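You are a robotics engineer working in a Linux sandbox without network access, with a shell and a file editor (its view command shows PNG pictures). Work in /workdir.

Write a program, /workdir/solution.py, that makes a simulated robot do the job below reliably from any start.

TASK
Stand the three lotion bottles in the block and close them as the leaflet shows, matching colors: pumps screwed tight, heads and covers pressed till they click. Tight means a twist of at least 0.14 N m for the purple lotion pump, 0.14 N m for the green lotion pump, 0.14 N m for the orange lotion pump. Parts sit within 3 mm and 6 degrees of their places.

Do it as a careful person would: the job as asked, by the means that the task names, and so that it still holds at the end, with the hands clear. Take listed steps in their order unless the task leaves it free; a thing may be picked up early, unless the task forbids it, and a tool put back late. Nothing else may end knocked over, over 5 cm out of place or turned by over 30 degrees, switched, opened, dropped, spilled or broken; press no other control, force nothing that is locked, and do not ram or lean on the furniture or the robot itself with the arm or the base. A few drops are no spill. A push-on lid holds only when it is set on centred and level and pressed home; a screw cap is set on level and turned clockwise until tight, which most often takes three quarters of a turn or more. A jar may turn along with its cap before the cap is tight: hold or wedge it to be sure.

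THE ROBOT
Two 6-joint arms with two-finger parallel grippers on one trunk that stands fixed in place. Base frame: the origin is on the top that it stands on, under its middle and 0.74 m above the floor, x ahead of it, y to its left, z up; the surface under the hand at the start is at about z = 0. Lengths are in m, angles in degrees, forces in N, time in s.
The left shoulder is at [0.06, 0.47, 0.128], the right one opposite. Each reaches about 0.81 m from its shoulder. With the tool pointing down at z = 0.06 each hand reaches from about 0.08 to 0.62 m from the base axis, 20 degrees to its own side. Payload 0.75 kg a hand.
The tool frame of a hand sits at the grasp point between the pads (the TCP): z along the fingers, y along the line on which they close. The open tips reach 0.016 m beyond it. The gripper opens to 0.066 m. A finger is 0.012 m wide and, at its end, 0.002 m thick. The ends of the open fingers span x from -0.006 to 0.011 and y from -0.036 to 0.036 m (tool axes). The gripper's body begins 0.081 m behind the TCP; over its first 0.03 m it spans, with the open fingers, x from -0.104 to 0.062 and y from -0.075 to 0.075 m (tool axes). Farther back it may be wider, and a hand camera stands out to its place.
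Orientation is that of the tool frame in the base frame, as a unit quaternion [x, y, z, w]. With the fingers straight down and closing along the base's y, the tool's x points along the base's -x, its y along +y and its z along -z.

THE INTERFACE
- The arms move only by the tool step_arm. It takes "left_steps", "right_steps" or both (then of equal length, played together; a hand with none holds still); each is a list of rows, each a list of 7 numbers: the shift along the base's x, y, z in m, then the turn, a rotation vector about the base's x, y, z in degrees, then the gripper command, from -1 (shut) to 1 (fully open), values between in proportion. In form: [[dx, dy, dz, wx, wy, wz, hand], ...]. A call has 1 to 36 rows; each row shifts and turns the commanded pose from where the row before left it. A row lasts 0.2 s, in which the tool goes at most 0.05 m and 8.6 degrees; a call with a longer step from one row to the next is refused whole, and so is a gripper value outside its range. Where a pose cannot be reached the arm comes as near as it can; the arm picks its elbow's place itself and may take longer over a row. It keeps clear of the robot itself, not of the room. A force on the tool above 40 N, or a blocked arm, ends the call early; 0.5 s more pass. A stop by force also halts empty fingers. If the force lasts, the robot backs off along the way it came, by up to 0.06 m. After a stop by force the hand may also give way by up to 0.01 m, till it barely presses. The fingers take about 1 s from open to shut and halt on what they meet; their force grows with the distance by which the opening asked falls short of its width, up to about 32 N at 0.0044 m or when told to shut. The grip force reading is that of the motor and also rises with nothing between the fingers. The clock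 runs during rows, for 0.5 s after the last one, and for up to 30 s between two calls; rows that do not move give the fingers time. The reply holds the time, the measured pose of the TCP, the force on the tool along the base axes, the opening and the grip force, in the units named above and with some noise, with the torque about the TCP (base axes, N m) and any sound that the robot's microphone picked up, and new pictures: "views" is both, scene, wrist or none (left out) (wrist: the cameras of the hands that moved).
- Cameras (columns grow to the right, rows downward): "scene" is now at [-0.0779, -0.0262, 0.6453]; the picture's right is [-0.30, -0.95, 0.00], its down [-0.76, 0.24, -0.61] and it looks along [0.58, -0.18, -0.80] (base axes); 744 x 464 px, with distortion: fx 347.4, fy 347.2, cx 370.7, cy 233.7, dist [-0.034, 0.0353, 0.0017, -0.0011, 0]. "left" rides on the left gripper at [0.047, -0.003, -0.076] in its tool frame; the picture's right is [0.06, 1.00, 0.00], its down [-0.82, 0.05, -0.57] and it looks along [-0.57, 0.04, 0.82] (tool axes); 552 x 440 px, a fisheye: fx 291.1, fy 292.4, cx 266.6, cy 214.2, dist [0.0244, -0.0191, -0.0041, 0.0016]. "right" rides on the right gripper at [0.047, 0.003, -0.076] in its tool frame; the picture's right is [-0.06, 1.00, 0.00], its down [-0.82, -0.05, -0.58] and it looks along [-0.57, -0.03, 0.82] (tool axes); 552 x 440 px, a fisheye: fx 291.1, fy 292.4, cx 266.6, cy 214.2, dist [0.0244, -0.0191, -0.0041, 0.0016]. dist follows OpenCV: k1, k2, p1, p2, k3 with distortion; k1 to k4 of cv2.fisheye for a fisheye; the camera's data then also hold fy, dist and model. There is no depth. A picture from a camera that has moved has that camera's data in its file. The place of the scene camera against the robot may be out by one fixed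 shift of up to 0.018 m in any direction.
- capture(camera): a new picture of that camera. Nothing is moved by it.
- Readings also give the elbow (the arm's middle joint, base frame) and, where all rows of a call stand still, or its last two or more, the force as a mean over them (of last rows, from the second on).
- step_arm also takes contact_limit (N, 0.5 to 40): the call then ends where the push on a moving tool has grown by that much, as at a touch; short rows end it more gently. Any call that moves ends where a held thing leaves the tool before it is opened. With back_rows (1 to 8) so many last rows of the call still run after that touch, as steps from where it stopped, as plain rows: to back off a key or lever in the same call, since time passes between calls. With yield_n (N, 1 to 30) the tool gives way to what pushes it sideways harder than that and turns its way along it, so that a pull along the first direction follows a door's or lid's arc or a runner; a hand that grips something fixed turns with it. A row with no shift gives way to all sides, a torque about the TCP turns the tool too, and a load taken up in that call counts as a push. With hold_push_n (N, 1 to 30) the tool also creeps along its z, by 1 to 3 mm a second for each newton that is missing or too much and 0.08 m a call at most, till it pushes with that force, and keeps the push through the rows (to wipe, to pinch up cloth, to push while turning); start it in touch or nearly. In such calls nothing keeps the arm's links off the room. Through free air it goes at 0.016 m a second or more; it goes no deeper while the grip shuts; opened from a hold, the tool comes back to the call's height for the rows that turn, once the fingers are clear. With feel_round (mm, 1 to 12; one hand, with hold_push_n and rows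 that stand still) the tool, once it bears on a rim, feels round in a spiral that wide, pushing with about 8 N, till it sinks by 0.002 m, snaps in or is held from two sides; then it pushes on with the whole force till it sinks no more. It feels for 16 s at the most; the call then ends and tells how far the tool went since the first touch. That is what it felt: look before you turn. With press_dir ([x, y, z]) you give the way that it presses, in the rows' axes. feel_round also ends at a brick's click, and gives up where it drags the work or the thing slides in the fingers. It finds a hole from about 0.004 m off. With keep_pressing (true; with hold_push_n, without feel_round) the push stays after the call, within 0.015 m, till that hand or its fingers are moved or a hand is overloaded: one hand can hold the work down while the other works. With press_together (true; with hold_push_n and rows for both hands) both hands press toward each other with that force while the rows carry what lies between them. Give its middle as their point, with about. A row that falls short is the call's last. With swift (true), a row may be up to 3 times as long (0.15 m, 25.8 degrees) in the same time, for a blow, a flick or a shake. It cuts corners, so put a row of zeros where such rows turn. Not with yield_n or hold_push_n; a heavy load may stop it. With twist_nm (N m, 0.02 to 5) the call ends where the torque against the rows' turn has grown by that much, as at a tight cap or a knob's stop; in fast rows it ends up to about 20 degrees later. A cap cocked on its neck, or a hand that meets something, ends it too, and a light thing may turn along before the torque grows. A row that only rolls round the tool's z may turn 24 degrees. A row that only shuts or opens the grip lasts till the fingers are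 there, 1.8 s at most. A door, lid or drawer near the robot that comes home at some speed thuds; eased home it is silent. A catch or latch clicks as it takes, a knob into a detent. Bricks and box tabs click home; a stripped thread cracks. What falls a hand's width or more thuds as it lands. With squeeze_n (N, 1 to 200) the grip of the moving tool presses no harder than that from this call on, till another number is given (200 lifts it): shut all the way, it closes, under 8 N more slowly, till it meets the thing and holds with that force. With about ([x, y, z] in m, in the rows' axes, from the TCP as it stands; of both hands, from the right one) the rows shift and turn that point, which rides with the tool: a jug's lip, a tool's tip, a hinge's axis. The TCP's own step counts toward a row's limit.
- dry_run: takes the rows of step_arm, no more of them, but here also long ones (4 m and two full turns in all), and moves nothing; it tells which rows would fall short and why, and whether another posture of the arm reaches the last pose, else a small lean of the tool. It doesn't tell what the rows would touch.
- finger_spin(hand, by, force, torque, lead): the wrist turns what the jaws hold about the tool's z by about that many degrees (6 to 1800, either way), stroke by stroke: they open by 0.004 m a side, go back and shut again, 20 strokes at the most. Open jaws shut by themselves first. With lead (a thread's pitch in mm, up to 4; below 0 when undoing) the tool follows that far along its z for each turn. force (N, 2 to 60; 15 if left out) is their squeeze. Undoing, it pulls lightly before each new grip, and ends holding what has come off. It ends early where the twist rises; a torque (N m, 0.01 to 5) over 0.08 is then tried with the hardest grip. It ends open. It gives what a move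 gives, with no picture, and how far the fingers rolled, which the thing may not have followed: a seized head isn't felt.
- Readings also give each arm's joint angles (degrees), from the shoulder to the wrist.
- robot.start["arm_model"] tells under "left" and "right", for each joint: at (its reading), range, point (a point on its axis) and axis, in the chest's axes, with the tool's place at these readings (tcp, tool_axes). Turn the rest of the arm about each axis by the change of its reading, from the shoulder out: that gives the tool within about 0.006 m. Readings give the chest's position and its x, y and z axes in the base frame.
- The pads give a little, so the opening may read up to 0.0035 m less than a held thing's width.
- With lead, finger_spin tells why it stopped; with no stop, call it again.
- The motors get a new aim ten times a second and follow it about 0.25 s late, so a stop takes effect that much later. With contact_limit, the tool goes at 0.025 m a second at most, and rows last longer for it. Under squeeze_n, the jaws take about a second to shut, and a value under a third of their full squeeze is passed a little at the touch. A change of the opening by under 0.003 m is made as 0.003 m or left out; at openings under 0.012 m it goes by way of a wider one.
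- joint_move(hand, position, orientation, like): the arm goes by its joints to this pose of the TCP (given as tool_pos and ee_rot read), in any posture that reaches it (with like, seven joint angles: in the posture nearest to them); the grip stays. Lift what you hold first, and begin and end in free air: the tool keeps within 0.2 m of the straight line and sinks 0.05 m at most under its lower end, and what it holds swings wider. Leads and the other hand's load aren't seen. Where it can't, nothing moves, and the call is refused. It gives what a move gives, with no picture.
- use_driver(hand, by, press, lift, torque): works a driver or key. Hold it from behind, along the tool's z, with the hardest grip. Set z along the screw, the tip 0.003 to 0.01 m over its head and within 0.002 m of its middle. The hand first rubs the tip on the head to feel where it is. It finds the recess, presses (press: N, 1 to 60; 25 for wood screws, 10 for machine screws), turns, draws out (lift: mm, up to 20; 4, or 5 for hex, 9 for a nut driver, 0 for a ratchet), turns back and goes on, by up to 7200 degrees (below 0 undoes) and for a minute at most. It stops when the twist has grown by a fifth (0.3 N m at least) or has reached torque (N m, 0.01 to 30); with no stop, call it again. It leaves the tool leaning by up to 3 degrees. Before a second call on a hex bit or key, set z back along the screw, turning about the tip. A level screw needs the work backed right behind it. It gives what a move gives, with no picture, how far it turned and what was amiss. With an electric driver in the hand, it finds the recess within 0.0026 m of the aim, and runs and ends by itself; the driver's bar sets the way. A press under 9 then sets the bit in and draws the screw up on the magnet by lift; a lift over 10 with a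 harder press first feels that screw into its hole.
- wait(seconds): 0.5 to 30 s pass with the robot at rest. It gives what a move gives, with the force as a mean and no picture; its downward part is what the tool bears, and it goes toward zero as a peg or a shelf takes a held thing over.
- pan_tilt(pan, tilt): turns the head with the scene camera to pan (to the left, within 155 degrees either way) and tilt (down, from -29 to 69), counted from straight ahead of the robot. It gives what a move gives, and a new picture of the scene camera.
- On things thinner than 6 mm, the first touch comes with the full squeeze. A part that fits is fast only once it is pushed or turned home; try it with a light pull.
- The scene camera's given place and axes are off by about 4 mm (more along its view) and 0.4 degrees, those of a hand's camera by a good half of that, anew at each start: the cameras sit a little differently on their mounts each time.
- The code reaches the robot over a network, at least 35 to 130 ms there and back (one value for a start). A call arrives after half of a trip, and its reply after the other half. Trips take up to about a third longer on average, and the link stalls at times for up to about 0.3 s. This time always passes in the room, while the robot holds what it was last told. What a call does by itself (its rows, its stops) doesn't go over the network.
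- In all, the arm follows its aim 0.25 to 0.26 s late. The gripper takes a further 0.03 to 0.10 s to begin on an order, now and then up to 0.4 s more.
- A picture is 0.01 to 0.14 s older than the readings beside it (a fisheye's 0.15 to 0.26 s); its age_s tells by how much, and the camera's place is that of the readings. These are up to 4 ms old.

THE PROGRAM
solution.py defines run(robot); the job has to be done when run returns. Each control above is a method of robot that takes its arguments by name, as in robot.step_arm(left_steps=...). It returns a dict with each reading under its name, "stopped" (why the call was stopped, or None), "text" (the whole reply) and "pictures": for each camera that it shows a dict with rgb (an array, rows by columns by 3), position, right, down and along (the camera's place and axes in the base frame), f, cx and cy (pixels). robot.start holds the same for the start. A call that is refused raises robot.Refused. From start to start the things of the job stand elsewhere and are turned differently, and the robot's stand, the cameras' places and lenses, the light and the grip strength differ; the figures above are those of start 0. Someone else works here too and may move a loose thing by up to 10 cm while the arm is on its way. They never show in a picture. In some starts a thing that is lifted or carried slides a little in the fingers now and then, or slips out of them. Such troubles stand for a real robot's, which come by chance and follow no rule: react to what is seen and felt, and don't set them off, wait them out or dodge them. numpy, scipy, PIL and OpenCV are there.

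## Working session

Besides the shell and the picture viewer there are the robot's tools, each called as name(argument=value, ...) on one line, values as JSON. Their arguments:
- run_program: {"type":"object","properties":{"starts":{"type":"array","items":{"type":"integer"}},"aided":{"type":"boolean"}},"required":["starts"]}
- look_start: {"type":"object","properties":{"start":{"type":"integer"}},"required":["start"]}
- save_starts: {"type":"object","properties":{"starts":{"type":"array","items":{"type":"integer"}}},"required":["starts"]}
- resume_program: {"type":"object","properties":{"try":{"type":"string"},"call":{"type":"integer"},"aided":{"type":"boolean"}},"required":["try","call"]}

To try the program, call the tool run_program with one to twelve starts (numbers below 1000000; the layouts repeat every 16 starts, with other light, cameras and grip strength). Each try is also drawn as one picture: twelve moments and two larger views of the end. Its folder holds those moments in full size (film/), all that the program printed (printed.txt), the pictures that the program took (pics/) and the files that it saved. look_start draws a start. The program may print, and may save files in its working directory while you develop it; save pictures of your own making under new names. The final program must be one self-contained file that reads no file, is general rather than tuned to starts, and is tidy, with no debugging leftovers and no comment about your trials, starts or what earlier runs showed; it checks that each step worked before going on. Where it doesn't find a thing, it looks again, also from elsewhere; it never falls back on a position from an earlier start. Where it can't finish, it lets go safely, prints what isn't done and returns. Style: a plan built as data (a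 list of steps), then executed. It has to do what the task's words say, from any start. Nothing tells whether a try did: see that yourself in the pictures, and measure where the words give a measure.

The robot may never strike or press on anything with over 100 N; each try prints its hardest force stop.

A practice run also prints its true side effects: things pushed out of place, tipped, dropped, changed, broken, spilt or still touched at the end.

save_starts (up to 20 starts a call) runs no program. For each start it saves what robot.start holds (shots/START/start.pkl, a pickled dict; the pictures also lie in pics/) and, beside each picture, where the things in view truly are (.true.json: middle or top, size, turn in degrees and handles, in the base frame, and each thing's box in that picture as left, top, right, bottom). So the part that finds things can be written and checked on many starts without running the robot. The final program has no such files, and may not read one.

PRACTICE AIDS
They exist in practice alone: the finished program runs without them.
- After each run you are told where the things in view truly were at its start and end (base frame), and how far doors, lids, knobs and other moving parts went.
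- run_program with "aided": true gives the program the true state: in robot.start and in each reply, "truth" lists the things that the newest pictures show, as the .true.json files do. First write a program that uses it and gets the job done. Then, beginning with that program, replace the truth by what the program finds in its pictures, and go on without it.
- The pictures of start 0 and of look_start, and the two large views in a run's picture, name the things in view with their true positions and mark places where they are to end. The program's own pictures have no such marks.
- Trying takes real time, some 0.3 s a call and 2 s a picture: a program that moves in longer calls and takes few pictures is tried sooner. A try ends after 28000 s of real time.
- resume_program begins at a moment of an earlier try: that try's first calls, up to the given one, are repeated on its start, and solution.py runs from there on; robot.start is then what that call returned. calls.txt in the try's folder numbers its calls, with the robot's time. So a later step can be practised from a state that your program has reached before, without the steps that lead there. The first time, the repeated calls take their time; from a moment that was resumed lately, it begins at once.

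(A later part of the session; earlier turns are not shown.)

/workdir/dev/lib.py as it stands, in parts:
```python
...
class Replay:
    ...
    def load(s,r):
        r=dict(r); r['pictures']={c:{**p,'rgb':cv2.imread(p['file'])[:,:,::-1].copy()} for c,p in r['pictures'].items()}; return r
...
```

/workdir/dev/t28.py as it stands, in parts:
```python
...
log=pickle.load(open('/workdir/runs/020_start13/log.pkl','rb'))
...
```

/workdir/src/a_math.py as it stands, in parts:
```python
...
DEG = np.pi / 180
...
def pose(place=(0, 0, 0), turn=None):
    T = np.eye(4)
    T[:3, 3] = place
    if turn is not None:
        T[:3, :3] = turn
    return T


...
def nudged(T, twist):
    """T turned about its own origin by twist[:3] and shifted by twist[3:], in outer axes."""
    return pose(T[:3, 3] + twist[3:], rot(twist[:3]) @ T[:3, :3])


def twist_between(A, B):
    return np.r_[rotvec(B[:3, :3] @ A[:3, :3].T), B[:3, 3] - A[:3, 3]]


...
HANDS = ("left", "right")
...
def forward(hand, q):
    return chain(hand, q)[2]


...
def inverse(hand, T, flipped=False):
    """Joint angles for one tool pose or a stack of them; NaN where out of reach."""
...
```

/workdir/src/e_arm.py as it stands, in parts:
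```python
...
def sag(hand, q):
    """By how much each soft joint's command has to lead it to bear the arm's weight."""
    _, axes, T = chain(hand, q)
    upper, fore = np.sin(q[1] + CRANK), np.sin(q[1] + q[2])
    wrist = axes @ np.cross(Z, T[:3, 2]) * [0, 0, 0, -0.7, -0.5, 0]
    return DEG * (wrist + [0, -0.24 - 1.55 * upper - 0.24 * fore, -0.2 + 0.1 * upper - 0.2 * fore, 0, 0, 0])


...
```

```bash
cd /workdir && cut -c1-170 runs/020_start13/dbg.txt | sed -n 215,420p
```

```text
178 confirm orange cover q0.75 [-0.1 0.1 0.2][0.0 0.3 0.9]
178 t524 ===== place purple pump
178 route purple pump right lean -46 w30 o48 c0.18  -> seat
179    travel right [221.0 -222.7 65.6] [0.3 -0.4 -1.3][0.2 0.0 0.0]
180    look 1 bo 24/24 ra 18/26 stray [0.1 -0.1 0.1][-0.0 -0.0 -0.0]
180 refit purple pump q0.79 [-0.2 0.4 -0.1][-0.2 -0.2 0.1]
181    move [0.6 1.4 0.8][-0.1 0.5 -0.1] [0.5, 0.1, 1.8]
181    settle 0 [0.6 1.4 0.8][-0.1 0.5 -0.1]
182    move [-1.5 -0.3 1.0][0.2 -0.4 -0.1] [0.2, 0.9, 1.8]
185    settle 3 [-0.4 0.8 0.4][-0.3 0.2 -0.0]
187    move [-0.1 0.2 0.4][0.4 -0.6 0.5] [-0.5, 1.6, -3.1]
188    look 1 bl 6/6 bo 29/30 ra 13/14 stray [0.1 -0.0 0.1][-0.0 -0.0 -0.0]
188 hold purple pump q0.75 tool axes [-0.8 0.1 1.2][0.1 -0.6 -0.1] w29.0
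189    travel right [324.1 153.8 193.9] [0.1 -0.8 1.8][0.6 0.2 -0.3]
190    look 1 bo 57/58 stray [-0.0 0.0 -0.0][0.0 0.0 0.0]
190 hold purple pump q0.48 tool axes [0.3 0.1 -0.6][0.1 0.2 -0.1] w29.0
190 release lean 44 c0.31 q [69.0 39.7 48.4 -4.4 46.0 -0.7]
190 refit purple bottle q0.75 [0.2 0.3 0.1][-0.0 0.0 -0.0]
191    move [-0.6 -0.1 -0.2][-0.0 0.1 -0.3] [-2.1, -6.7, -1.1]
192    move [-1.2 -0.4 -0.8][-0.0 0.0 -0.0] [1.4, 1.8, 1.5]
196    settle 4 [-0.4 -0.7 -1.4][-0.4 0.3 -0.4]
197    move [0.2 0.7 2.3][0.3 -0.1 0.0] [-0.7, 2.1, 2.2]
198 t586 felt purple pump 0 [1.7 -0.1 -0.0][1.4 0.5 -0.4] F [-3.2, 4.3, 5.9] T [0.32, 0.16, 0.01] heard None | None
200    move [3.2 -1.1 -3.4][-0.6 0.1 -0.1] [2.1, 7.2, -1.0]
201    look 1 bl 17/28 bo 61/61 stray [-0.0 -0.0 -0.0][-0.0 -0.0 0.0]
201 refit purple pump q0.64 [0.1 0.0 0.4][-0.5 0.1 -0.0]
201 t591 ===== screw purple pump
202    travel right [300.0 -420.0 250.0] [-0.9 -0.1 1.0][-0.2 -0.1 -0.1]
203    travel left [327.5 163.5 165.4] [2.0 0.5 -5.9][-0.8 0.6 -0.3]
204    look 1 bl 118/118 bo 50/50 stray [0.1 -0.0 0.0][0.0 -0.0 0.0]
204 refit purple pump q0.40 [0.4 0.8 0.1][0.0 0.0 -0.0]
205    move [-1.3 -0.1 -0.8][0.1 0.2 0.1] [1.4, -1.5, 2.4]
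205    settle 0 [-1.3 -0.1 -0.8][0.1 0.2 0.1]
206    move [1.7 0.9 0.5][-0.2 -0.2 0.3] [0.1, -1.2, 1.8]
207    settle 1 [-0.4 0.7 -0.6][0.0 -0.3 -0.2]
209 t615 stroke purple pump 240 [-1.2 -2.1 0.2][-0.1 0.2 0.4] F [1.4, -5.0, -0.9] T [0.12, 0.21, 0.03] heard None | None
212    settle 1 [0.0 0.3 -0.0][0.1 0.3 -0.0]
214 t635 stroke purple pump 240 [-1.7 -1.0 -0.3][0.3 0.1 -0.0] F [1.5, -4.6, -0.5] T [0.03, 0.13, -0.01] heard None | None
219    settle 3 [-0.4 -0.1 0.3][-0.2 -0.1 0.1]
221 t653 stroke purple pump 67 [0.7 -1.0 0.2][-0.3 -0.0 -1.7] F [-0.7, 0.2, 0.1] T [-0.03, -0.11, -0.05] heard None | stopped in row 10 (left hand): the torque grew by th
224    settle 1 [-0.3 -0.7 1.3][0.3 -0.3 0.4]
226 t662 stroke purple pump 15 [-1.4 -2.5 0.3][-0.6 0.5 -1.0] F [-0.5, -0.6, -1.6] T [-0.04, -0.05, -0.03] heard None | stopped in row 3 (left hand): the torque grew by t
229    move [-0.8 -0.1 0.3][0.1 0.0 0.1] [1.7, -1.1, -1.2]
230    look 1 bl 112/114 bo 50/50 stray [0.0 -0.0 -0.0][-0.0 0.0 -0.0]
230 refit purple pump q0.38 [-0.0 0.1 1.5][0.0 0.0 0.0]
230 t668 ===== place green pump
230 route green pump left lean 33 w30 o48 c0.36  -> seat
232    travel left [410.0 107.2 77.3] [0.6 -0.4 0.5][-0.3 -0.1 0.3]
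233    look 1 bl 36/38 bo 36/36 ra 26/42 stray [0.1 -0.1 0.0][0.0 -0.0 -0.0]
233 refit green pump q0.78 [1.8 -0.2 0.0][0.6 0.1 -0.3]
234    move [-0.1 -0.2 -0.7][0.1 -0.3 -0.1] [-3.0, 3.2, 0.6]
234    settle 0 [-0.1 -0.2 -0.7][0.1 -0.3 -0.1]
235    move [0.9 1.7 0.4][-0.0 0.2 -0.2] [-4.2, 3.0, 1.3]
236    settle 1 [0.1 0.1 -0.2][0.0 0.0 -0.2]
238    move [-2.0 0.1 -1.2][0.1 0.2 -0.1] [0.7, -0.2, -2.9]
239    look 1 bl 22/25 bo 24/24 ra 18/28 stray [0.1 -0.0 0.0][-0.0 -0.0 0.0]
239 hold green pump q0.81 tool axes [-1.0 0.6 0.4][-0.1 1.8 -0.2] w29.0
240    travel left [318.9 71.3 188.7] [0.7 1.4 3.6][0.2 -0.5 -0.4]
241    look 1 bl 102/106 bo 43/43 stray [-0.0 0.0 0.0][0.0 0.0 -0.0]
241 hold green pump q0.66 tool axes [-0.4 0.2 0.1][0.2 0.1 0.3] w29.0
241 release lean -58 c0.60 q [75.3 30.8 71.4 -53.3 100.6 -73.2]
241 refit green bottle q0.72 [0.4 -0.8 -0.0][0.0 0.0 0.0]
242    move [1.3 -0.1 0.2][0.1 -0.4 0.1] [-1.7, 6.6, -1.5]
243    move [0.6 -0.5 0.5][-0.6 0.3 -0.0] [1.0, -1.3, 2.5]
244    settle 1 [-0.3 0.3 -0.6][-0.0 0.2 0.1]
245    move [0.6 -1.3 -0.4][0.1 -0.1 0.0] [0.2, -0.9, 1.6]
246 t708 felt green pump 0 [-0.3 -1.8 -0.2][0.6 -0.3 -0.2] F [-1.6, 4.0, -0.1] T [-0.13, 0.1, -0.09] heard None | stopped in row 10 (left hand): it sank and bears again, 
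248    move [0.4 0.4 7.9][-0.9 -0.4 0.2] [-0.9, 6.4, -0.3]
249    look 1 bl 124/124 bo 69/69 ra 14/14 stray [-0.0 -0.0 -0.0][-0.0 0.0 0.0]
249 refit green pump q0.51 [0.1 -0.2 -0.2][0.2 0.1 -0.0]
249 t713 ===== screw green pump
251    travel left [328.8 77.9 164.8] [-1.3 -1.2 -0.9][-0.1 -0.0 -0.6]
252    look 1 bl 132/135 bo 59/59 stray [-0.0 0.2 0.1][0.0 -0.0 0.0]
252 refit green pump q0.45 [-0.3 0.7 0.1][0.0 -0.0 -0.0]
253    move [0.7 -0.9 -0.9][-0.3 -0.2 0.2] [-0.2, -0.3, 1.8]
253    settle 0 [0.7 -0.9 -0.9][-0.3 -0.2 0.2]
254    move [0.1 1.9 -1.1][0.3 0.1 0.2] [-0.8, -0.2, 1.8]
258    settle 4 [0.3 -1.8 3.2][-0.3 -0.3 0.1]
260 t744 stroke green pump 240 [-0.6 -0.1 3.0][-1.2 -0.1 0.2] F [1.6, -3.0, 3.0] T [0.07, 0.15, 0.01] heard None | None
266    trouble in settle : the hand could not be brought into place
266    trouble in execute : the hand could not be brought into place
267    move [-1.7 -0.4 -2.0][0.0 0.4 0.2] [-0.2, 0.1, -2.9]
268    travel left [300.0 420.0 250.0] [0.1 -0.8 1.4][-0.1 -0.2 0.3]
270    travel left [220.0 280.0 220.0] [3.2 -2.7 -5.5][0.4 0.3 -0.1]
271    look 1 bl 65/68 bo 87/87 stray [0.1 -0.1 -0.0][-0.0 -0.0 -0.0]
272    travel left [360.0 360.0 190.0] [-0.6 2.6 2.5][-0.4 0.7 -0.2]
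273    look 1 bl 177/192 bo 96/98 ra 82/90 stray [-0.0 -0.1 -0.0][-0.0 -0.0 -0.0]
274    travel left [470.0 270.0 190.0] [-2.6 0.1 2.3][-0.2 -0.1 -0.1]
275    look 1 bl 126/150 bo 70/70 ra 30/37 stray [0.2 -0.2 -0.1][-0.0 -0.0 0.0]
276    travel left [420.0 120.0 190.0] [0.3 0.1 -1.6][-0.1 -0.4 -0.4]
277    look 1 bl 124/129 bo 101/101 ra 20/24 stray [-0.0 0.0 -0.0][0.0 -0.0 0.0]
279    travel left [400.0 160.0 190.0] [-0.6 -0.5 1.7][-0.5 -0.3 0.2]
280    look 1 bl 152/167 bo 39/39 ra 8/14 stray [-0.1 -0.0 0.1][-0.0 0.0 0.0]
281    travel left [250.0 40.0 190.0] [1.3 0.6 -1.0][0.3 0.3 -0.1]
282    look 1 bl 218/223 bo 64/64 ra 50/52 stray [-0.0 0.1 -0.1][0.0 0.0 0.0]
283    travel left [300.0 140.0 200.0] [1.2 -3.6 -0.6][-0.2 -0.3 -0.1]
284    look 1 bl 192/197 bo 66/66 stray [-0.0 -0.1 -0.2][-0.0 0.0 -0.0]
285    travel left [120.0 160.0 200.0] [0.7 2.2 2.4][0.1 0.3 0.4]
286    look 1 bl 133/144 bo 43/43 stray [0.1 0.0 -0.0][-0.0 -0.0 -0.0]
287    travel left [150.0 120.0 210.0] [-1.5 0.2 -4.8][0.1 0.3 0.1]
288    look 1 bl 184/188 bo 59/68 ra 73/76 stray [-0.1 0.0 0.1][0.0 -0.0 -0.0]
289    travel left [250.0 260.0 200.0] [-0.2 0.9 4.9][-0.1 0.2 0.0]
290    look 1 bl 211/220 bo 28/28 ra 9/10 stray [0.1 -0.0 -0.1][0.0 -0.0 -0.0]
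292    travel left [300.0 420.0 250.0] [0.4 0.3 -1.4][0.1 -0.0 -0.2]
293    travel right [220.0 -280.0 220.0] [3.7 3.1 -2.8][-0.6 0.9 0.1]
294    look 1 bo 72/73 ra 48/57 stray [0.0 -0.3 -0.0][-0.1 -0.0 -0.0]
295    travel right [360.0 -360.0 190.0] [0.8 -1.3 -0.2][0.7 0.5 0.1]
296    look 1 bl 146/167 bo 109/113 ra 80/107 stray [0.2 -0.1 -0.1][-0.0 -0.0 -0.0]
297    travel right [470.0 -270.0 190.0] [-1.8 -0.3 1.9][0.1 0.2 0.2]
298    look 1 bl 41/51 bo 71/71 ra 68/86 stray [0.0 0.1 0.1][0.0 0.0 -0.0]
299    travel right [420.0 -120.0 190.0] [1.6 -0.3 -0.1][0.2 -0.1 -0.0]
300    look 1 bl 49/49 bo 70/72 ra 74/89 stray [-0.0 0.1 -0.1][0.0 -0.0 -0.0]
301    travel right [400.0 -160.0 190.0] [-0.4 -0.2 1.0][0.4 -0.6 0.2]
302    look 1 bl 157/171 bo 28/29 ra 50/55 stray [-0.1 0.1 0.1][0.0 0.0 0.0]
303    travel right [250.0 -40.0 190.0] [-1.0 -0.2 -1.6][0.2 0.1 -0.1]
304    look 1 bl 195/204 bo 47/47 ra 70/84 stray [-0.0 0.0 -0.0][-0.0 0.0 0.0]
305    travel right [300.0 -140.0 200.0] [-0.2 1.6 1.5][0.1 0.1 0.2]
306    look 1 bl 45/45 bo 42/42 ra 72/91 stray [0.0 -0.1 -0.1][-0.0 -0.0 0.0]
307    travel right [120.0 -160.0 200.0] [1.6 -1.9 -0.7][-0.1 -0.0 -0.1]
308    look 1 bl 17/24 bo 24/24 ra 65/68 stray [0.0 -0.0 0.0][-0.0 -0.0 -0.0]
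309    travel right [150.0 -120.0 210.0] [-0.4 3.8 -1.7][-0.3 -0.1 -0.2]
310    look 1 bl 122/160 bo 99/102 ra 63/82 stray [0.1 0.1 0.0][0.0 -0.0 -0.0]
311    travel right [250.0 -260.0 200.0] [-1.5 -3.5 0.6][-0.2 0.1 0.1]
312    look 1 bl 53/62 bo 19/20 ra 46/54 stray [-0.1 -0.2 -0.0][-0.0 0.0 0.0]
314    travel right [300.0 -420.0 250.0] [1.2 0.9 0.2][-0.3 0.3 -0.1]
314 confirm purple bottle q0.62 [0.1 0.4 0.2][0.6 -0.9 -0.9]
314 confirm green bottle q0.54 [0.5 0.7 0.2][0.7 -2.2 1.3]
314 confirm orange bottle q0.72 [0.9 0.3 0.1][-0.3 0.3 0.2]
314 confirm purple pump q0.46 [-0.0 0.1 0.7][-0.2 0.3 -0.0]
314 confirm green pump q0.52 [-1.9 -2.9 -1.4][0.0 -0.0 -0.6]
314 confirm orange pump q0.59 [-0.4 -2.5 0.0][-0.1 -0.4 0.1]
314 confirm purple head q0.75 [0.1 -0.1 0.1][-0.4 -0.0 0.1]
314 confirm green head q0.87 [0.1 -0.0 0.0][-0.3 0.4 -0.3]
314 confirm orange head q0.62 [0.1 -0.1 0.1][0.4 0.5 -0.0]
314 confirm purple cover q0.68 [0.1 -0.1 -0.0][0.2 -0.1 0.4]
314 confirm green cover q0.73 [0.1 -0.0 -0.1][0.1 0.1 -0.1]
314 confirm orange cover q0.72 [-0.0 0.2 0.1][-0.2 0.0 -0.4]
314    trouble in execute : the purple pump was not found
316    travel left [220.0 280.0 220.0] [1.1 -2.5 -8.0][1.0 1.0 -0.1]
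317    look 1 bl 63/66 bo 88/88 stray [0.1 -0.1 -0.0][-0.0 -0.0 0.0]
318    travel left [360.0 360.0 190.0] [0.5 0.5 -1.8][-0.2 0.8 0.1]
319    look 1 bl 177/192 bo 98/98 ra 82/89 stray [0.1 0.0 -0.0][0.0 -0.0 -0.0]
320    travel left [470.0 270.0 190.0] [-1.5 1.7 3.8][-0.2 0.4 -0.1]
321    look 1 bl 128/150 bo 70/70 ra 32/37 stray [0.1 -0.0 0.1][-0.0 0.0 0.0]
322    travel left [420.0 120.0 190.0] [1.2 -1.0 0.4][-0.5 -0.3 0.2]
323    look 1 bl 126/129 bo 101/102 ra 19/22 stray [0.0 0.1 -0.1][0.0 -0.0 0.0]
324    travel left [400.0 160.0 190.0] [-0.6 3.7 0.7][-0.1 -0.1 -0.5]
325    look 1 bl 155/169 bo 40/40 ra 5/12 stray [-0.1 -0.0 0.0][-0.0 0.0 0.0]
326    travel left [250.0 40.0 190.0] [0.8 -1.5 -2.2][-0.0 -0.1 0.2]
327    look 1 bl 222/225 bo 67/67 ra 51/52 stray [-0.0 0.1 -0.1][0.0 0.0 0.0]
328    travel left [300.0 140.0 200.0] [-0.8 0.8 2.3][0.1 -0.1 -0.2]
329    look 1 bl 171/173 bo 65/65 stray [0.1 0.0 -0.1][-0.0 -0.0 -0.0]
330    travel left [120.0 160.0 200.0] [-0.6 -0.1 -0.2][-0.2 0.1 0.2]
331    look 1 bl 130/144 bo 44/44 stray [-0.0 0.1 0.1][0.0 -0.0 -0.0]
332    travel left [150.0 120.0 210.0] [1.1 -2.5 -3.5][0.3 0.3 0.2]
333    look 1 bl 187/190 bo 67/68 ra 73/76 stray [-0.1 0.1 0.1][-0.0 0.0 -0.0]
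334    travel left [250.0 260.0 200.0] [-0.5 0.6 3.3][-0.2 0.4 -0.1]
335    look 1 bl 211/218 bo 28/28 ra 9/9 stray [0.0 -0.0 -0.1][0.0 -0.0 -0.0]
337    travel left [300.0 420.0 250.0] [-0.1 1.0 -0.9][0.1 -0.1 -0.1]
338    travel right [220.0 -280.0 220.0] [0.9 0.5 -6.3][-0.8 0.8 0.1]
339    look 1 bo 69/70 ra 49/56 stray [-0.1 -0.3 0.1][-0.0 0.0 0.0]
340    travel right [360.0 -360.0 190.0] [0.8 0.4 0.9][0.5 0.7 0.1]
341    look 1 bl 137/166 bo 112/115 ra 78/106 stray [0.1 -0.1 -0.0][-0.0 -0.0 -0.0]
342    travel right [470.0 -270.0 190.0] [-2.5 0.5 -0.2][0.1 -0.1 0.1]
343    look 1 bl 43/52 bo 68/68 ra 69/87 stray [-0.0 0.1 0.2][0.0 0.0 -0.0]
344    travel right [420.0 -120.0 190.0] [1.0 -0.7 1.7][-0.1 -0.2 0.1]
345    look 1 bl 49/49 bo 72/72 ra 74/89 stray [-0.1 0.2 -0.1][0.0 0.0 0.0]
346    travel right [400.0 -160.0 190.0] [0.1 -0.4 0.5][-0.0 -0.5 0.3]
347    look 1 bl 156/168 bo 28/29 ra 52/55 stray [-0.1 0.1 -0.1][0.0 0.0 0.0]
348    travel right [250.0 -40.0 190.0] [-1.2 1.0 -0.9][0.3 -0.1 -0.4]
349    look 1 bl 197/204 bo 46/46 ra 71/84 stray [0.1 0.0 0.0][0.0 -0.0 0.0]
350    travel right [300.0 -140.0 200.0] [0.4 1.1 0.1][-0.2 0.3 0.3]
351    look 1 bl 44/44 bo 41/42 ra 72/91 stray [-0.0 -0.1 -0.0][-0.0 0.0 0.0]
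352    travel right [120.0 -160.0 200.0] [1.0 -1.1 0.2][0.4 -0.1 -0.1]
353    look 1 bl 24/31 bo 23/23 ra 67/70 stray [0.0 -0.1 -0.0][-0.0 -0.0 -0.0]
354    travel right [150.0 -120.0 210.0] [0.9 1.6 -1.1][0.0 -0.0 -0.5]
355    look 1 bl 124/162 bo 103/106 ra 57/81 stray [0.2 0.0 0.1][0.0 -0.0 -0.0]
356    travel right [250.0 -260.0 200.0] [-0.8 -1.2 1.8][-0.0 0.1 0.0]
357    look 1 bl 61/73 bo 20/21 ra 48/54 stray [-0.1 -0.1 0.0][-0.0 0.0 0.0]
359    travel right [300.0 -420.0 250.0] [0.3 -0.9 0.8][0.2 -0.2 0.6]
359 confirm purple bottle q0.56 [1.2 0.7 0.7][1.3 -2.6 -0.5]
359 confirm green bottle q0.60 [0.6 0.9 0.1][0.9 -1.9 1.3]
359 confirm orange bottle q0.74 [0.9 0.4 0.3][-0.2 0.3 0.4]
359 confirm green pump q0.53 [-0.0 -0.0 0.0][-0.2 0.2 -0.2]
359 confirm orange pump q0.55 [0.0 0.0 0.1][0.4 0.4 0.2]
359 confirm purple head q0.75 [-0.0 0.0 -0.0][0.2 0.2 -0.1]
359 confirm green head q0.86 [-0.1 -0.1 0.2][0.3 0.5 -0.5]
359 confirm orange head q0.63 [-0.1 -0.0 -0.1][-0.5 -0.1 0.1]
359 confirm purple cover q0.69 [-0.0 0.0 0.1][0.2 -0.1 1.4]
359 confirm green cover q0.75 [-0.0 0.0 -0.0][0.0 0.0 1.3]
359 confirm orange cover q0.76 [-0.0 -0.0 -0.2][0.1 0.1 -0.6]
359 t1019 ===== place green pump
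359 t1019 ===== screw green pump
360    travel left [326.6 75.6 163.6] [1.4 -1.0 -4.1][-0.7 0.4 -0.5]
361    look 1 bl 130/136 bo 59/59 stray [0.0 0.0 -0.0][0.0 -0.0 0.0]
361 refit green pump q0.42 [-0.1 0.4 0.1][0.0 -0.0 -0.0]
362    move [0.1 0.6 0.2][-0.1 0.2 0.3] [1.3, -0.7, 3.2]
362    settle 0 [0.1 0.6 0.2][-0.1 0.2 0.3]
363    move [-0.8 -1.3 0.4][0.2 -0.1 0.1] [0.7, 0.2, 2.0]
365    settle 2 [-0.2 0.7 -0.7][0.2 0.2 -0.1]
367 t1050 stroke green pump 240 [-0.6 -1.5 -0.3][0.1 -0.2 0.2] F [0.9, -4.4, 0.3] T [-0.02, 0.07, 0.05] heard None | None
373    settle 4 [1.9 -0.9 1.5][-0.5 -0.3 -0.1]
375 t1070 stroke green pump 82 [-0.8 -0.7 1.6][-0.1 -0.2 1.1] F [-1.8, 2.5, -2.5] T [-0.11, -0.08, 0.0] heard None | stopped in row 12 (left hand): the torque grew by the
379    settle 2 [0.1 -0.3 -0.8][0.2 0.2 -0.0]
381 t1080 stroke green pump 15 [1.4 1.4 -0.4][0.5 -0.1 -1.3] F [-0.7, 1.8, -1.1] T [-0.08, -0.07, -0.12] heard None | stopped in row 4 (left hand): the torque grew by the
384    move [0.8 0.6 1.0][-0.0 -0.4 0.3] [-0.2, 0.4, -2.4]
```

```bash
cd /workdir && cut -c1-200 runs/020_start13/dbg.txt | sed -n '420,$p' | grep -v -e "look 1" -e "confirm" | grep -v -E "travel (left|right) \[[0-9]+0\.0 -?[0-9]+0\.0 [0-9]+0\.0\]" | head -230; cat runs/020_start13/printed.txt | head -40
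```

```text
384    move [0.8 0.6 1.0][-0.0 -0.4 0.3] [-0.2, 0.4, -2.4]
385 refit green pump q0.35 [-0.0 0.0 0.3][0.0 -0.0 -0.0]
385 t1086 ===== place orange pump
385 t1086 ===== screw orange pump
388    travel right [326.3 -12.5 165.2] [0.5 -2.1 -2.7][0.3 -0.8 0.0]
389 refit orange pump q0.30 [-0.7 -0.3 -0.0][-0.0 -0.0 -0.0]
389    trouble in execute : the orange pump is not where it should be
390    move [-1.5 2.3 0.2][0.2 -0.3 0.4] [-2.5, -5.3, -2.5]
438    trouble in execute : the purple pump was not found
485 t1370 ===== place orange pump
485 t1370 ===== screw orange pump
487    travel right [326.2 -12.1 165.0] [-0.4 -3.2 -1.2][-0.1 -0.3 -0.2]
488 refit orange pump q0.29 [-0.7 -0.2 -0.0][-0.0 -0.0 -0.1]
488    trouble in execute : the orange pump is not where it should be
489    move [0.3 1.7 1.5][0.4 -0.3 0.2] [-2.5, -7.2, -4.0]
536    trouble in execute : the purple pump was not found
581 t1656 ===== place orange pump
581 t1656 ===== screw orange pump
582    travel right [326.3 -11.1 165.2] [-0.1 -3.3 3.2][-0.1 0.0 -0.4]
583 refit orange pump q0.37 [-0.4 0.3 -0.0][-0.0 0.0 -0.0]
584    move [0.3 1.4 -2.4][0.1 -0.1 0.1] [1.4, 1.6, 2.7]
584    settle 0 [0.3 1.4 -2.4][0.1 -0.1 0.1]
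585    move [-1.6 -0.2 -3.1][-0.2 0.0 0.2] [2.5, 4.9, -0.5]
589    settle 4 [0.3 0.4 -2.7][0.1 0.1 -0.1]
591 t1692 stroke orange pump 240 [-0.5 -1.1 -2.8][0.0 -0.5 0.5] F [4.2, 7.0, 0.0] T [-0.17, 0.08, 0.04] heard None | None
597    trouble in settle : the hand could not be brought into place
597    trouble in execute : the hand could not be brought into place
598    move [-0.4 0.1 -3.4][-0.4 0.3 0.2] [-2.7, -6.0, -1.8]
644    trouble in execute : the purple pump was not found
689 t1968 ===== place orange pump
689 t1968 ===== screw orange pump
691    travel right [326.1 -13.0 163.0] [-1.0 -1.5 2.9][-0.2 0.0 -0.4]
692 refit orange pump q0.30 [-0.5 -0.2 0.0][-0.0 -0.0 0.1]
692    trouble in execute : the orange pump is not where it should be
693    move [0.3 1.3 -3.9][0.1 -0.1 0.4] [1.6, 3.3, 1.1]
740    trouble in execute : the purple pump was not found
786 t2253 ===== place orange pump
786 t2253 ===== screw orange pump
787    travel right [326.2 -12.0 162.9] [-0.9 -4.5 1.9][-0.1 -0.0 -0.3]
788 refit orange pump q0.38 [-0.7 0.3 0.0][0.0 0.0 0.0]
789    move [1.3 2.6 0.4][0.2 -0.1 -0.1] [0.6, 0.4, 2.4]
791    trouble in settle : the hand could not be brought into place
791    trouble in execute : the hand could not be brought into place
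792    move [-0.0 -0.6 3.7][0.2 -0.1 0.0] [-4.3, -7.7, -3.1]
838    trouble in execute : the purple pump was not found
883 t2538 ===== place green head
883 route green head left lean -9 w17 o35 c0.04  -> seat
884    travel left [187.1 315.6 69.2] [1.3 0.1 -5.9][1.3 0.6 -0.2]
885 refit green head q0.75 [-0.1 -0.0 -0.1][-0.0 -0.0 -0.1]
886    move [0.9 -1.0 1.3][-1.0 -0.5 0.0] [1.9, -3.4, 0.1]
886    settle 0 [0.9 -1.0 1.3][-1.0 -0.5 0.0]
887    move [-0.8 -0.3 -1.9][0.7 0.4 -0.2] [0.1, 0.0, 2.4]
887    settle 0 [-0.7 -0.5 -0.4][0.7 0.4 -0.2]
889    move [0.8 0.7 2.9][-0.4 -0.1 0.5] [0.5, 0.3, -3.0]
890 hold green head q0.23 tool axes [-3.5 0.1 -1.8][0.0 -33.8 0.0] w16.1
890    trouble in execute : the green head cannot be made out in the fingers
891    travel left [130.0 86.2 54.1] [0.5 0.4 -0.9][0.2 -0.3 -0.2]
892    move [-2.6 -1.6 0.6][-0.3 0.1 -0.3] [0.0, -0.2, 1.9]
894    move [-0.6 0.2 0.2][0.4 0.1 0.3] [-0.4, 1.2, -3.5]
896    move [-0.5 -0.2 -1.4][0.3 -0.2 -0.2] [-0.2, -0.1, -2.9]
942 t2700 ===== place green head
942 route green head left lean 7 w17 o35 c0.11  -> seat
943    travel left [125.3 91.6 59.7] [0.9 1.2 -8.0][1.6 0.3 0.3]
944 refit green head q0.68 [0.5 0.1 -0.0][-0.0 0.0 -0.1]
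945    move [0.9 -2.6 1.2][-0.7 -0.0 0.2] [0.7, -0.7, 3.1]
946    settle 1 [0.5 0.4 -0.6][0.0 0.0 -0.1]
947    move [1.1 -0.4 2.7][-0.2 -0.1 0.4] [1.0, -0.7, 2.8]
948    settle 1 [-0.4 0.3 -0.4][0.2 -0.2 0.2]
950    move [-0.2 -0.6 1.2][-0.0 0.1 0.0] [0.7, 0.2, -3.1]
951 hold green head q0.50 tool axes [1.3 0.1 -1.9][-0.0 -9.7 0.0] w15.4
952    travel left [329.5 71.1 164.6] [-1.0 1.4 -0.1][0.0 0.1 -0.2]
953 hold green head q0.59 tool axes [-3.4 0.2 4.3][0.0 14.3 -0.0] w15.4
954    travel left [323.6 73.8 168.8] [0.4 0.0 -0.7][-0.4 0.3 0.2]
955 hold green head q0.77 tool axes [0.3 0.2 -0.2][0.0 0.3 -0.0] w15.4
955 release lean 13 c0.05 q [56.6 16.4 81.0 -2.1 74.3 21.4]
955 refit green pump q0.43 [0.2 -0.4 0.1][0.0 0.0 -0.0]
956    move [-0.2 0.6 -1.5][0.5 0.0 -0.1] [-0.7, 0.3, 1.7]
957    move [0.1 0.0 -0.5][0.1 -0.1 -0.0] [0.7, -1.5, 2.3]
957    settle 0 [0.1 0.0 0.5][0.1 -0.1 -0.0]
958    move [0.6 -0.6 1.3][-0.1 -0.1 0.0] [0.1, -0.6, 1.0]
959 t2742 felt green head 0 [1.3 -0.8 -4.0][-0.5 -0.4 0.0] F [-2.1, 1.0, 0.0] T [-0.14, -0.08, -0.02] heard snap | stopped in row 10 (left hand): it sank and bears again, or is held from two sides; th
961    move [1.6 -0.5 7.4][-0.8 -0.7 0.1] [-0.1, 0.0, -3.0]
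962 refit green head q0.54 [0.1 0.0 -0.5][-0.0 0.1 -0.0]
962 t2746 ===== press green head
962 t2746 ===== place green cover
962 route green cover right lean 22 w30 o48 c0.05  -> seat
964    travel right [310.2 -241.9 75.1] [-1.5 1.2 -8.3][-1.3 0.1 -0.2]
965 refit green cover q0.57 [0.2 0.1 0.1][0.1 -0.0 0.0]
966    move [1.0 -0.1 0.9][-0.1 -0.1 0.1] [-0.8, 0.4, 1.9]
966    settle 0 [1.0 -0.1 0.9][-0.1 -0.1 0.1]
967    move [0.0 -0.8 0.8][0.2 -0.1 -0.1] [1.1, 0.9, 2.5]
968    settle 1 [0.7 0.0 -0.2][0.2 -0.0 0.2]
970    move [-2.5 -0.7 -0.3][0.1 0.2 -0.1] [0.2, 0.8, -3.0]
971 hold green cover q0.48 tool axes [-0.3 0.2 -0.3][-0.1 3.5 0.1] w29.0
972    travel right [326.0 71.9 179.4] [1.9 -0.4 0.1][0.1 -0.0 0.0]
973 hold green cover q0.47 tool axes [0.4 0.2 -0.1][-0.1 -4.7 0.0] w29.0
973 release lean 22 c0.20 q [65.1 34.0 54.3 -2.0 64.5 -7.3]
973 refit green head q0.18 [-0.0 0.1 0.0][-0.0 -0.0 0.0]
973    trouble in execute : the green head is not where it should be
974    travel right [119.8 -89.2 63.4] [0.2 1.2 1.4][0.4 -0.4 -0.2]
975    move [-1.2 -1.2 1.3][-0.2 0.4 0.2] [-1.0, -5.7, 7.3]
977    move [1.0 2.0 2.4][0.5 -0.2 -0.2] [-0.4, -0.1, -2.2]
978    look 0 bo 0/9 ra 0/1 stray [0.0 -0.0 0.0][-0.0 -0.0 0.0]
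979    move [0.4 -1.3 -1.3][0.2 0.4 0.3] [0.2, 0.2, -3.1]
1025    trouble in execute : the green pump was not found
1071    trouble in execute : the green pump was not found
1117    trouble in execute : the green pump was not found
Looking again: the orange pump is not where it should be.
Looking again: the hand could not be brought into place.
Looking again: the purple pump was not found.
Looking again: the orange pump is not where it should be.
Looking again: the purple pump was not found.
Looking again: the orange pump is not where it should be.
Looking again: the purple pump was not found.
Looking again: the hand could not be brought into place.
Looking again: the purple pump was not found.
Looking again: the orange pump is not where it should be.
Looking again: the purple pump was not found.
Looking again: the hand could not be brought into place.
Looking again: the purple pump was not found.
Looking again: the green head cannot be made out in the fingers.
Looking again: the green head is not where it should be.
Looking again: the green pump was not found.
Looking again: the green pump was not found.
Looking again: the green pump was not found.
Not done: purple pump, green pump, orange pump, purple head, orange head, purple cover, green cover, orange cover.
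cpu 264 calls 1118
```

```bash
cd /workdir && cat dev/t28.py; ls dev/*.sh; python3 - <<'E'
import pickle
L=pickle.load(open('/workdir/runs/020_start13/log.pkl','rb'))
for i in (198,221,226,246,959):
    n,k,r=L[i]; print(i,{a:b for a,b in k.items() if 'steps' not in a}); print(r['text'][:900]); print()
E
```

```text
from lib import *
log=pickle.load(open('/workdir/runs/020_start13/log.pkl','rb'))
rows=[]
def Q(r,h): return inverse(h,pose(r[h+'_tool_pos'],Rotation.from_quat(r[h+'_ee_rot']).as_matrix()))
for i in range(1,len(log)):
    n,kw,r=log[i]
    if n!='step_arm' or 'refused' in r or r['stopped'] or 'hold_push_n' in kw: continue
    h='left' if 'left_steps' in kw else 'right'; p=log[i-1][2]
    if h+'_tool_pos' not in p: continue
    q,q0=Q(r,h),Q(p,h); J=jacobian(h,q); F=r.get(h+'_mean force',r[h+'_force']); tau=J.T@np.r_[r[h+'_torque'],F]
    rows.append((i,h=='left',*(q-q0)/DEG,*tau,*q/DEG,len(kw[h+'_steps']),r[h+'_gripper_width']))
A=np.array(rows); print(log[60][2]['text']); print([k for k in log[60][2] if 'mean' in k])
img=np.full((600,1500,3),255,np.uint8)
for j in range(6):
    x0=(j%3)*500+250; y0=(j//3)*300+150; k=130/np.percentile(np.abs(A[:,8+j]),97); cv2.line(img,(x0-240,y0),(x0+240,y0),(0,0,0)); cv2.line(img,(x0,y0-140),(x0,y0+140),(0,0,0)); cv2.putText(img,'q%d full %.2f'%(j,130/k),(x0-240,y0-130),0,.5,(0,0,0))
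    for a in A:
        if a[20]<14: cv2.circle(img,(int(x0+np.clip(np.arcsinh(a[2+j]*5)*45,-240,240)),int(y0-np.clip(a[8+j]*k,-148,148))),2,(255,0,0) if a[1] else (0,0,255),-1)
cv2.imwrite('../tmp/m1.png',img)
for a in A[(A[:,0]>=100)&(A[:,0]<=107)|(A[:,0]>=71)&(A[:,0]<=76)]: print(int(a[0]),a[2:8],a[8:14])
dev/all19.sh
dev/all25.sh
dev/allfake.sh
198 {'hold_push_n': 5, 'press_dir': [0, 0, -1], 'feel_round': 3}
time: 586.0
left_tool_pos: [0.2948, 0.4161, 0.2545]
left_ee_rot: [0.007, 0.999, -0.023, -0.021]
left_force: [0.1, 0.2, 0.1]
left_mean force: [0.13, -0.06, -0.02]
left_torque: [-0.02, 0.0, 0.02]
left_gripper_width: 0.0655
left_gripper_force: 0.0
left_joint angles: [10.4, -20.9, 0.0, 106.3, 3.1, 96.6, 9.8]
left_elbow: [0.0088, 0.4789, 0.43]
right_tool_pos: [0.3138, 0.1634, 0.1102]
right_ee_rot: [-0.539, 0.743, 0.2, 0.342]
right_force: [-3.2, 4.3, 5.9]
right_mean force: [-1.17, 0.44, 6.49]
right_torque: [0.32, 0.16, 0.01]
right_gripper_width: 0.0287
right_gripper_force: 29.1
right_joint angles: [68.7, 41.7, 0.0, 60.8, -3.4, 30.9, -1.1]
right_elbow: [0.1492, -0.2429, 0.3122]
right joints allow a turn about the tool's z of: [170.0, -170.0]
the right tool went since the first touch: [0.001, -0.0017, -0.0001]
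chest position: [-0.0001, 0.0, 0.128]
chest axes: [[1.0, 0.0, 0.0001], [0.0, 1.0, 0.0]

221 {'twist_nm': 0.2}
time: 653.4
left_tool_pos: [0.329, 0.1677, 0.109]
left_ee_rot: [-0.054, 0.998, 0.004, -0.033]
left_force: [-0.7, 0.2, 0.1]
left_torque: [-0.03, -0.11, -0.05]
left_gripper_width: 0.0287
left_gripper_force: 29.1
left_joint angles: [47.0, 14.1, 0.0, 94.7, 2.8, 74.2, 52.4]
left_elbow: [0.1489, 0.374, 0.4049]
right_tool_pos: [0.2964, -0.4248, 0.2504]
right_ee_rot: [-0.017, 0.999, -0.034, 0.023]
right_force: [1.4, 0.5, 1.1]
right_torque: [-0.04, 0.09, 0.01]
right_gripper_width: 0.0476
right_gripper_force: 0.1
right_joint angles: [14.5, -23.5, 0.0, 109.1, -4.5, 92.7, 12.2]
right_elbow: [-0.0031, -0.4861, 0.427]
left joints allow a turn about the tool's z of: [220.0, -120.0]
chest position: [-0.0001, 0.0, 0.128]
chest axes: [[1.0, 0.0, 0.0], [0.0, 1.0, 0.0], [0.0, 0.0, 1.0]]
head pan, tilt: [4.0, 54.1]
stopped in row 10 (left hand): the torque grew by the amount asked; the commanded pose is now 

226 {'twist_nm': 0.2}
time: 661.8
left_tool_pos: [0.3256, 0.1681, 0.109]
left_ee_rot: [-0.495, 0.868, 0.018, -0.033]
left_force: [-0.5, -0.6, -1.6]
left_torque: [-0.04, -0.05, -0.03]
left_gripper_width: 0.0283
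left_gripper_force: 29.4
left_joint angles: [47.1, 13.6, 0.0, 95.4, 3.3, 74.0, 105.5]
left_elbow: [0.147, 0.3759, 0.406]
right_tool_pos: [0.2962, -0.4249, 0.25]
right_ee_rot: [-0.017, 0.999, -0.034, 0.023]
right_force: [0.9, -0.2, 0.8]
right_torque: [-0.01, 0.03, 0.03]
right_gripper_width: 0.0476
right_gripper_force: 0.0
right_joint angles: [14.5, -23.5, 0.0, 109.3, -4.5, 92.6, 12.2]
right_elbow: [-0.0031, -0.4861, 0.427]
left joints allow a turn about the tool's z of: [280.0, -70.0]
chest position: [-0.0001, 0.0, 0.128]
chest axes: [[1.0, 0.0, 0.0], [0.0, 1.0, 0.0], [0.0, 0.0, 1.0]]
head pan, tilt: [4.0, 54.1]
stopped in row 3 (left hand): the torque grew by the amount asked; the commanded pose is now 

246 {'hold_push_n': 5, 'press_dir': [0, 0, -1], 'feel_round': 3}
time: 708.3
left_tool_pos: [0.3242, 0.0851, 0.103]
left_ee_rot: [0.841, 0.237, 0.455, -0.173]
left_force: [-1.6, 4.0, -0.1]
left_mean force: [-1.0, 2.15, 5.48]
left_torque: [-0.13, 0.1, -0.09]
left_gripper_width: 0.029
left_gripper_force: 29.2
left_joint angles: [75.3, 37.3, 0.0, 77.0, -52.4, 94.2, -63.2]
left_elbow: [0.1181, 0.2479, 0.331]
right_tool_pos: [0.2962, -0.4248, 0.2501]
right_ee_rot: [-0.017, 0.999, -0.034, 0.025]
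right_force: [-0.9, -0.7, 0.4]
right_mean force: [0.02, 0.08, -0.08]
right_torque: [0.0, -0.03, 0.03]
right_gripper_width: 0.0476
right_gripper_force: 0.1
right_joint angles: [14.5, -23.6, 0.0, 109.3, -4.5, 92.5, 12.3]
right_elbow: [-0.0042, -0.4869, 0.4271]
left joints allow a turn about the tool's z of: [110.0, -230.0]
the left tool went since the first touch: [-0.0007, -0.0006, -0.0078]
chest position: [-0.0001, 0.0, 0.128]
chest axes: [[1.0, 0.0, 0.0], [0.0, 1.0

959 {'hold_push_n': 14, 'press_dir': [0, 0, -1], 'feel_round': 3}
time: 2741.9
left_tool_pos: [0.3261, 0.0812, 0.135]
left_ee_rot: [0.303, 0.949, -0.031, 0.077]
left_force: [-2.1, 1.0, 0.0]
left_mean force: [0.18, -0.77, 8.87]
left_torque: [-0.14, -0.08, -0.02]
left_gripper_width: 0.0154
left_gripper_force: 29.2
left_joint angles: [56.8, 17.4, 0.0, 85.0, -3.0, 68.5, 22.2]
left_elbow: [0.14, 0.3471, 0.397]
right_tool_pos: [0.2993, -0.4234, 0.2514]
right_ee_rot: [-0.017, 0.999, -0.03, 0.028]
right_force: [1.4, 0.3, 0.9]
right_mean force: [0.68, 0.17, 0.03]
right_torque: [0.0, 0.1, -0.03]
right_gripper_width: 0.0658
right_gripper_force: 0.0
right_joint angles: [14.4, -23.3, 0.0, 108.9, -4.1, 92.1, 12.2]
right_elbow: [-0.002, -0.4861, 0.4269]
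left joints allow a turn about the tool's z of: [190.0, -150.0]
the left tool went since the first touch: [-0.0001, 0.0012, -0.0049]
chest position: [-0.0001, 0.0, 0.128]
chest axes: [[1.0, 0.0, 0.0], [0.0, 1.0, 0.0],
```

```bash
cd /workdir/dev && cat > t29.py <<'E'
from lib import *
log=pickle.load(open('/workdir/runs/020_start13/log.pkl','rb'))
def P(r,h): return pose(r[h+'_tool_pos'],Rotation.from_quat(r[h+'_ee_rot']).as_matrix())
for h in HANDS:
    C=P(log[0][2],h); out=[]
    for i in range(1,len(log)):
        n,kw,r=log[i]
        if 'refused' in r: continue
        if h+'_steps' in kw:
            for w in kw[h+'_steps']: C=nudged(C,np.r_[np.array(w[3:6])*DEG,w[:3]])
            if r['stopped'] or 'hold_push_n' in kw: C=P(r,h); out.append((i,'reset')); continue
            q=inverse(h,P(r,h)); e=twist_between(forward(h,q+sag(h,q)),C)
            out.append((i,np.r_[e[3:]*1e3,e[:3]/DEG],(inverse(h,C)-q-sag(h,q))/DEG))
    print(h)
    for o in out[::22]: print(*o)
E
python3 t29.py
```

```text
left
1 [-3.26  1.22 -7.93  1.34  0.1  -0.25] [ 0.93 -0.48  1.91 -1.3  -1.04  0.62]
25 [-0.96 -1.85 -4.76  0.96 -0.33  0.21] [ 1.26 -0.27  1.11 -0.96 -1.04  1.36]
69 [-0.33 -0.04 -3.28 -0.07  0.18  0.33] [-0.06  0.22  0.4   0.18 -0.52  0.19]
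91 [-0.54 -1.91 -4.61  0.95  1.21 -0.22] [ 0.11  1.62 -0.67  0.34  0.57 -0.24]
137 [  6.38   1.07 -11.26  -0.68   0.74  -0.11] [-0.89  1.91  0.3   0.87 -1.23 -1.55]
205 [  2.09   0.82 -18.45   0.98  -0.71   0.44] [ 0.28  1.09  2.07 -1.17 -2.96  0.89]
227 [-1.55  1.11 -9.55  0.69  1.14 -0.51] [-0.11  1.06  0.45  0.35 -0.18 -0.75]
249 [ -2.39  -0.82 -19.52   2.3    1.15   0.08] [ 0.12  2.38 -0.13  0.72  0.13 -0.19]
272 [  1.38   0.63 -10.67   0.01   0.26  -1.37] [-0.17  0.95  1.06  0.08 -1.28 -1.97]
317 [ -1.04   1.15 -12.02  -0.51   0.96  -1.38] [-0.73  0.13  2.24  0.9  -1.98 -2.3 ]
361 [ -1.64  -2.17 -14.9   -0.01  -0.39  -0.9 ] [ 0.45  0.21  2.51 -0.31 -2.93 -0.59]
383 [-0.87  2.37 -3.33  0.24  0.36 -0.31] [-0.14 -0.08  0.78  0.15 -0.27 -0.49]
412 [  0.98   0.31 -11.78  -0.07  -1.33  -0.14] [ 0.56 -0.04  2.32 -1.32 -2.74  0.49]
457 [  1.07   0.52 -11.14  -0.13  -1.52  -0.32] [ 0.63 -0.16  2.34 -1.48 -2.73  0.39]
509 [ 1.78  0.52 -9.96 -0.15 -1.63 -0.32] [ 0.57 -0.16  2.12 -1.58 -2.56  0.36]
554 [  1.29  -0.97 -10.88  -0.37  -1.52  -0.14] [ 0.63 -0.03  2.17 -1.43 -2.93  0.57]
617 [  1.57  -0.   -11.4   -0.26  -1.72  -0.53] [ 0.65 -0.12  2.36 -1.62 -2.95  0.22]
662 [  1.29  -0.62 -11.15  -0.14  -1.49  -0.7 ] [ 0.6   0.06  2.1  -1.4  -2.69 -0.03]
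713 [  1.6   -1.47 -12.14  -0.3   -1.54  -0.75] [ 0.58  0.13  2.23 -1.38 -3.06 -0.12]
758 [-1.93  4.87 -7.11  0.17  1.   -0.33] [-0.44 -0.53  1.98  0.9  -1.01 -0.93]
810 [-2.81  4.81 -6.95  0.36  1.08 -0.46] [-0.3  -0.43  1.84  0.94 -0.77 -0.92]
855 [-2.34  5.17 -6.85  0.41  1.02 -0.6 ] [-0.35 -0.44  1.83  0.86 -0.71 -1.09]
900 [ -1.52   0.87 -13.62   1.34  -0.51  -0.62] [ 1.14  0.3   2.34 -1.24 -2.    0.54]
944 [ -0.88   3.16 -16.19   0.72  -1.23  -0.77] [ 0.76  1.46  1.61 -1.74 -2.52  1.06]
984 [  1.58   0.6  -10.63   1.49  -0.74  -0.08] [ 0.83  0.3   1.47 -1.51 -2.41  0.41]
1029 [  1.29   0.56 -10.98   1.31  -0.51  -0.22] [ 0.71  0.39  1.47 -1.31 -2.22  0.13]
1074 [ -2.82   1.32 -12.05   1.5    1.07   0.12] [ 0.42  0.86  1.65 -0.17 -0.7   0.53]
right
2 [-4.56 -1.8  -1.71 -0.9   0.36 -0.08] [ 0.47 -0.58  0.8  -0.81  0.32  0.49]
47 [-2.21 -0.21 -1.39 -0.4  -0.08 -0.27] [ 0.44 -0.4   0.61 -0.43 -0.12  0.69]
132 [-7.   -1.1   2.85  0.19 -0.64 -0.32] [ 0.64 -1.62  1.59 -0.29 -0.53  0.94]
177 [-6.43 -0.52  3.96  0.42 -1.02 -0.37] [ 0.92 -1.75  0.76 -0.3   0.06  1.29]
199 [ -9.88   3.29 -21.91  -1.49   1.34   0.77] [ 0.73  1.74  0.14  0.98 -0.02 -0.36]
311 [-14.1    3.67  -1.58  -1.27  -0.46  -0.19] [ 3.77 -0.36  0.7  -1.36  1.09  4.  ]
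356 [-14.97   1.95  -3.13  -1.57  -0.37   0.16] [ 3.76 -0.53  1.15 -1.44  1.06  3.64]
429 [-14.55   1.02   2.11   1.09  -2.3   -0.46] [ 2.55 -2.96  3.54 -1.72 -2.98  3.02]
475 [-13.89   6.41   3.44   2.37  -1.26  -0.35] [ 2.02 -2.01  2.55 -0.37 -3.43  2.06]
520 [-13.66   9.05  -7.49  -1.99   1.77  -0.34] [ 2.32  0.61  0.51 -0.85  2.15  2.22]
565 [-10.91   6.46  -6.94  -1.47   2.03  -0.08] [ 1.56  0.68  0.22 -0.15  2.01  1.15]
587 [-13.39   3.72 -15.46  -3.17   1.49  -0.32] [ 1.52  2.72 -1.91 -0.15  2.83  1.61]
632 [-12.54   5.57 -10.8    1.14   1.02  -0.3 ] [ 0.89 -1.35  4.18  1.61 -2.88  1.23]
677 [-12.59   5.85  -9.9    1.16   0.97  -0.26] [ 0.93 -1.33  3.98  1.59 -2.75  1.23]
722 [-10.01   6.73  -4.73   0.34   1.59   0.42] [ 1.23 -0.36  1.3   0.69  0.4   0.77]
768 [-11.11   6.72  -4.02   0.48   2.13   0.23] [ 1.11 -0.29  1.09  0.94  1.01  0.91]
790 [-15.09   5.4    3.25  -0.95   0.42   0.01] [ 1.75  0.54 -1.6  -0.12  2.22  1.56]
835 [-13.41   1.97  -1.4   -1.44   0.23  -0.26] [ 3.08 -0.22  0.47 -0.82  1.57  3.23]
880 [-14.17   2.95  -2.3   -1.42   0.12  -0.3 ] [ 3.39 -0.15  0.6  -0.92  1.39  3.62]
939 [-15.34   2.18  -2.12  -1.5    0.35  -0.58] [ 3.4  -0.27  0.64 -0.79  1.68  3.86]
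1005 [-15.9    5.45  -5.4    1.8    0.41   0.01] [ 2.6  -1.68  2.39  1.32 -1.78  2.62]
1051 [-14.74   7.71  -4.61   1.68   0.46  -0.  ] [ 2.7  -1.14  1.79  1.31 -1.59  2.71]
1096 [-15.04   6.84  -5.12   2.08   0.43   0.3 ] [ 2.47 -1.52  2.2   1.53 -2.    2.19]
```

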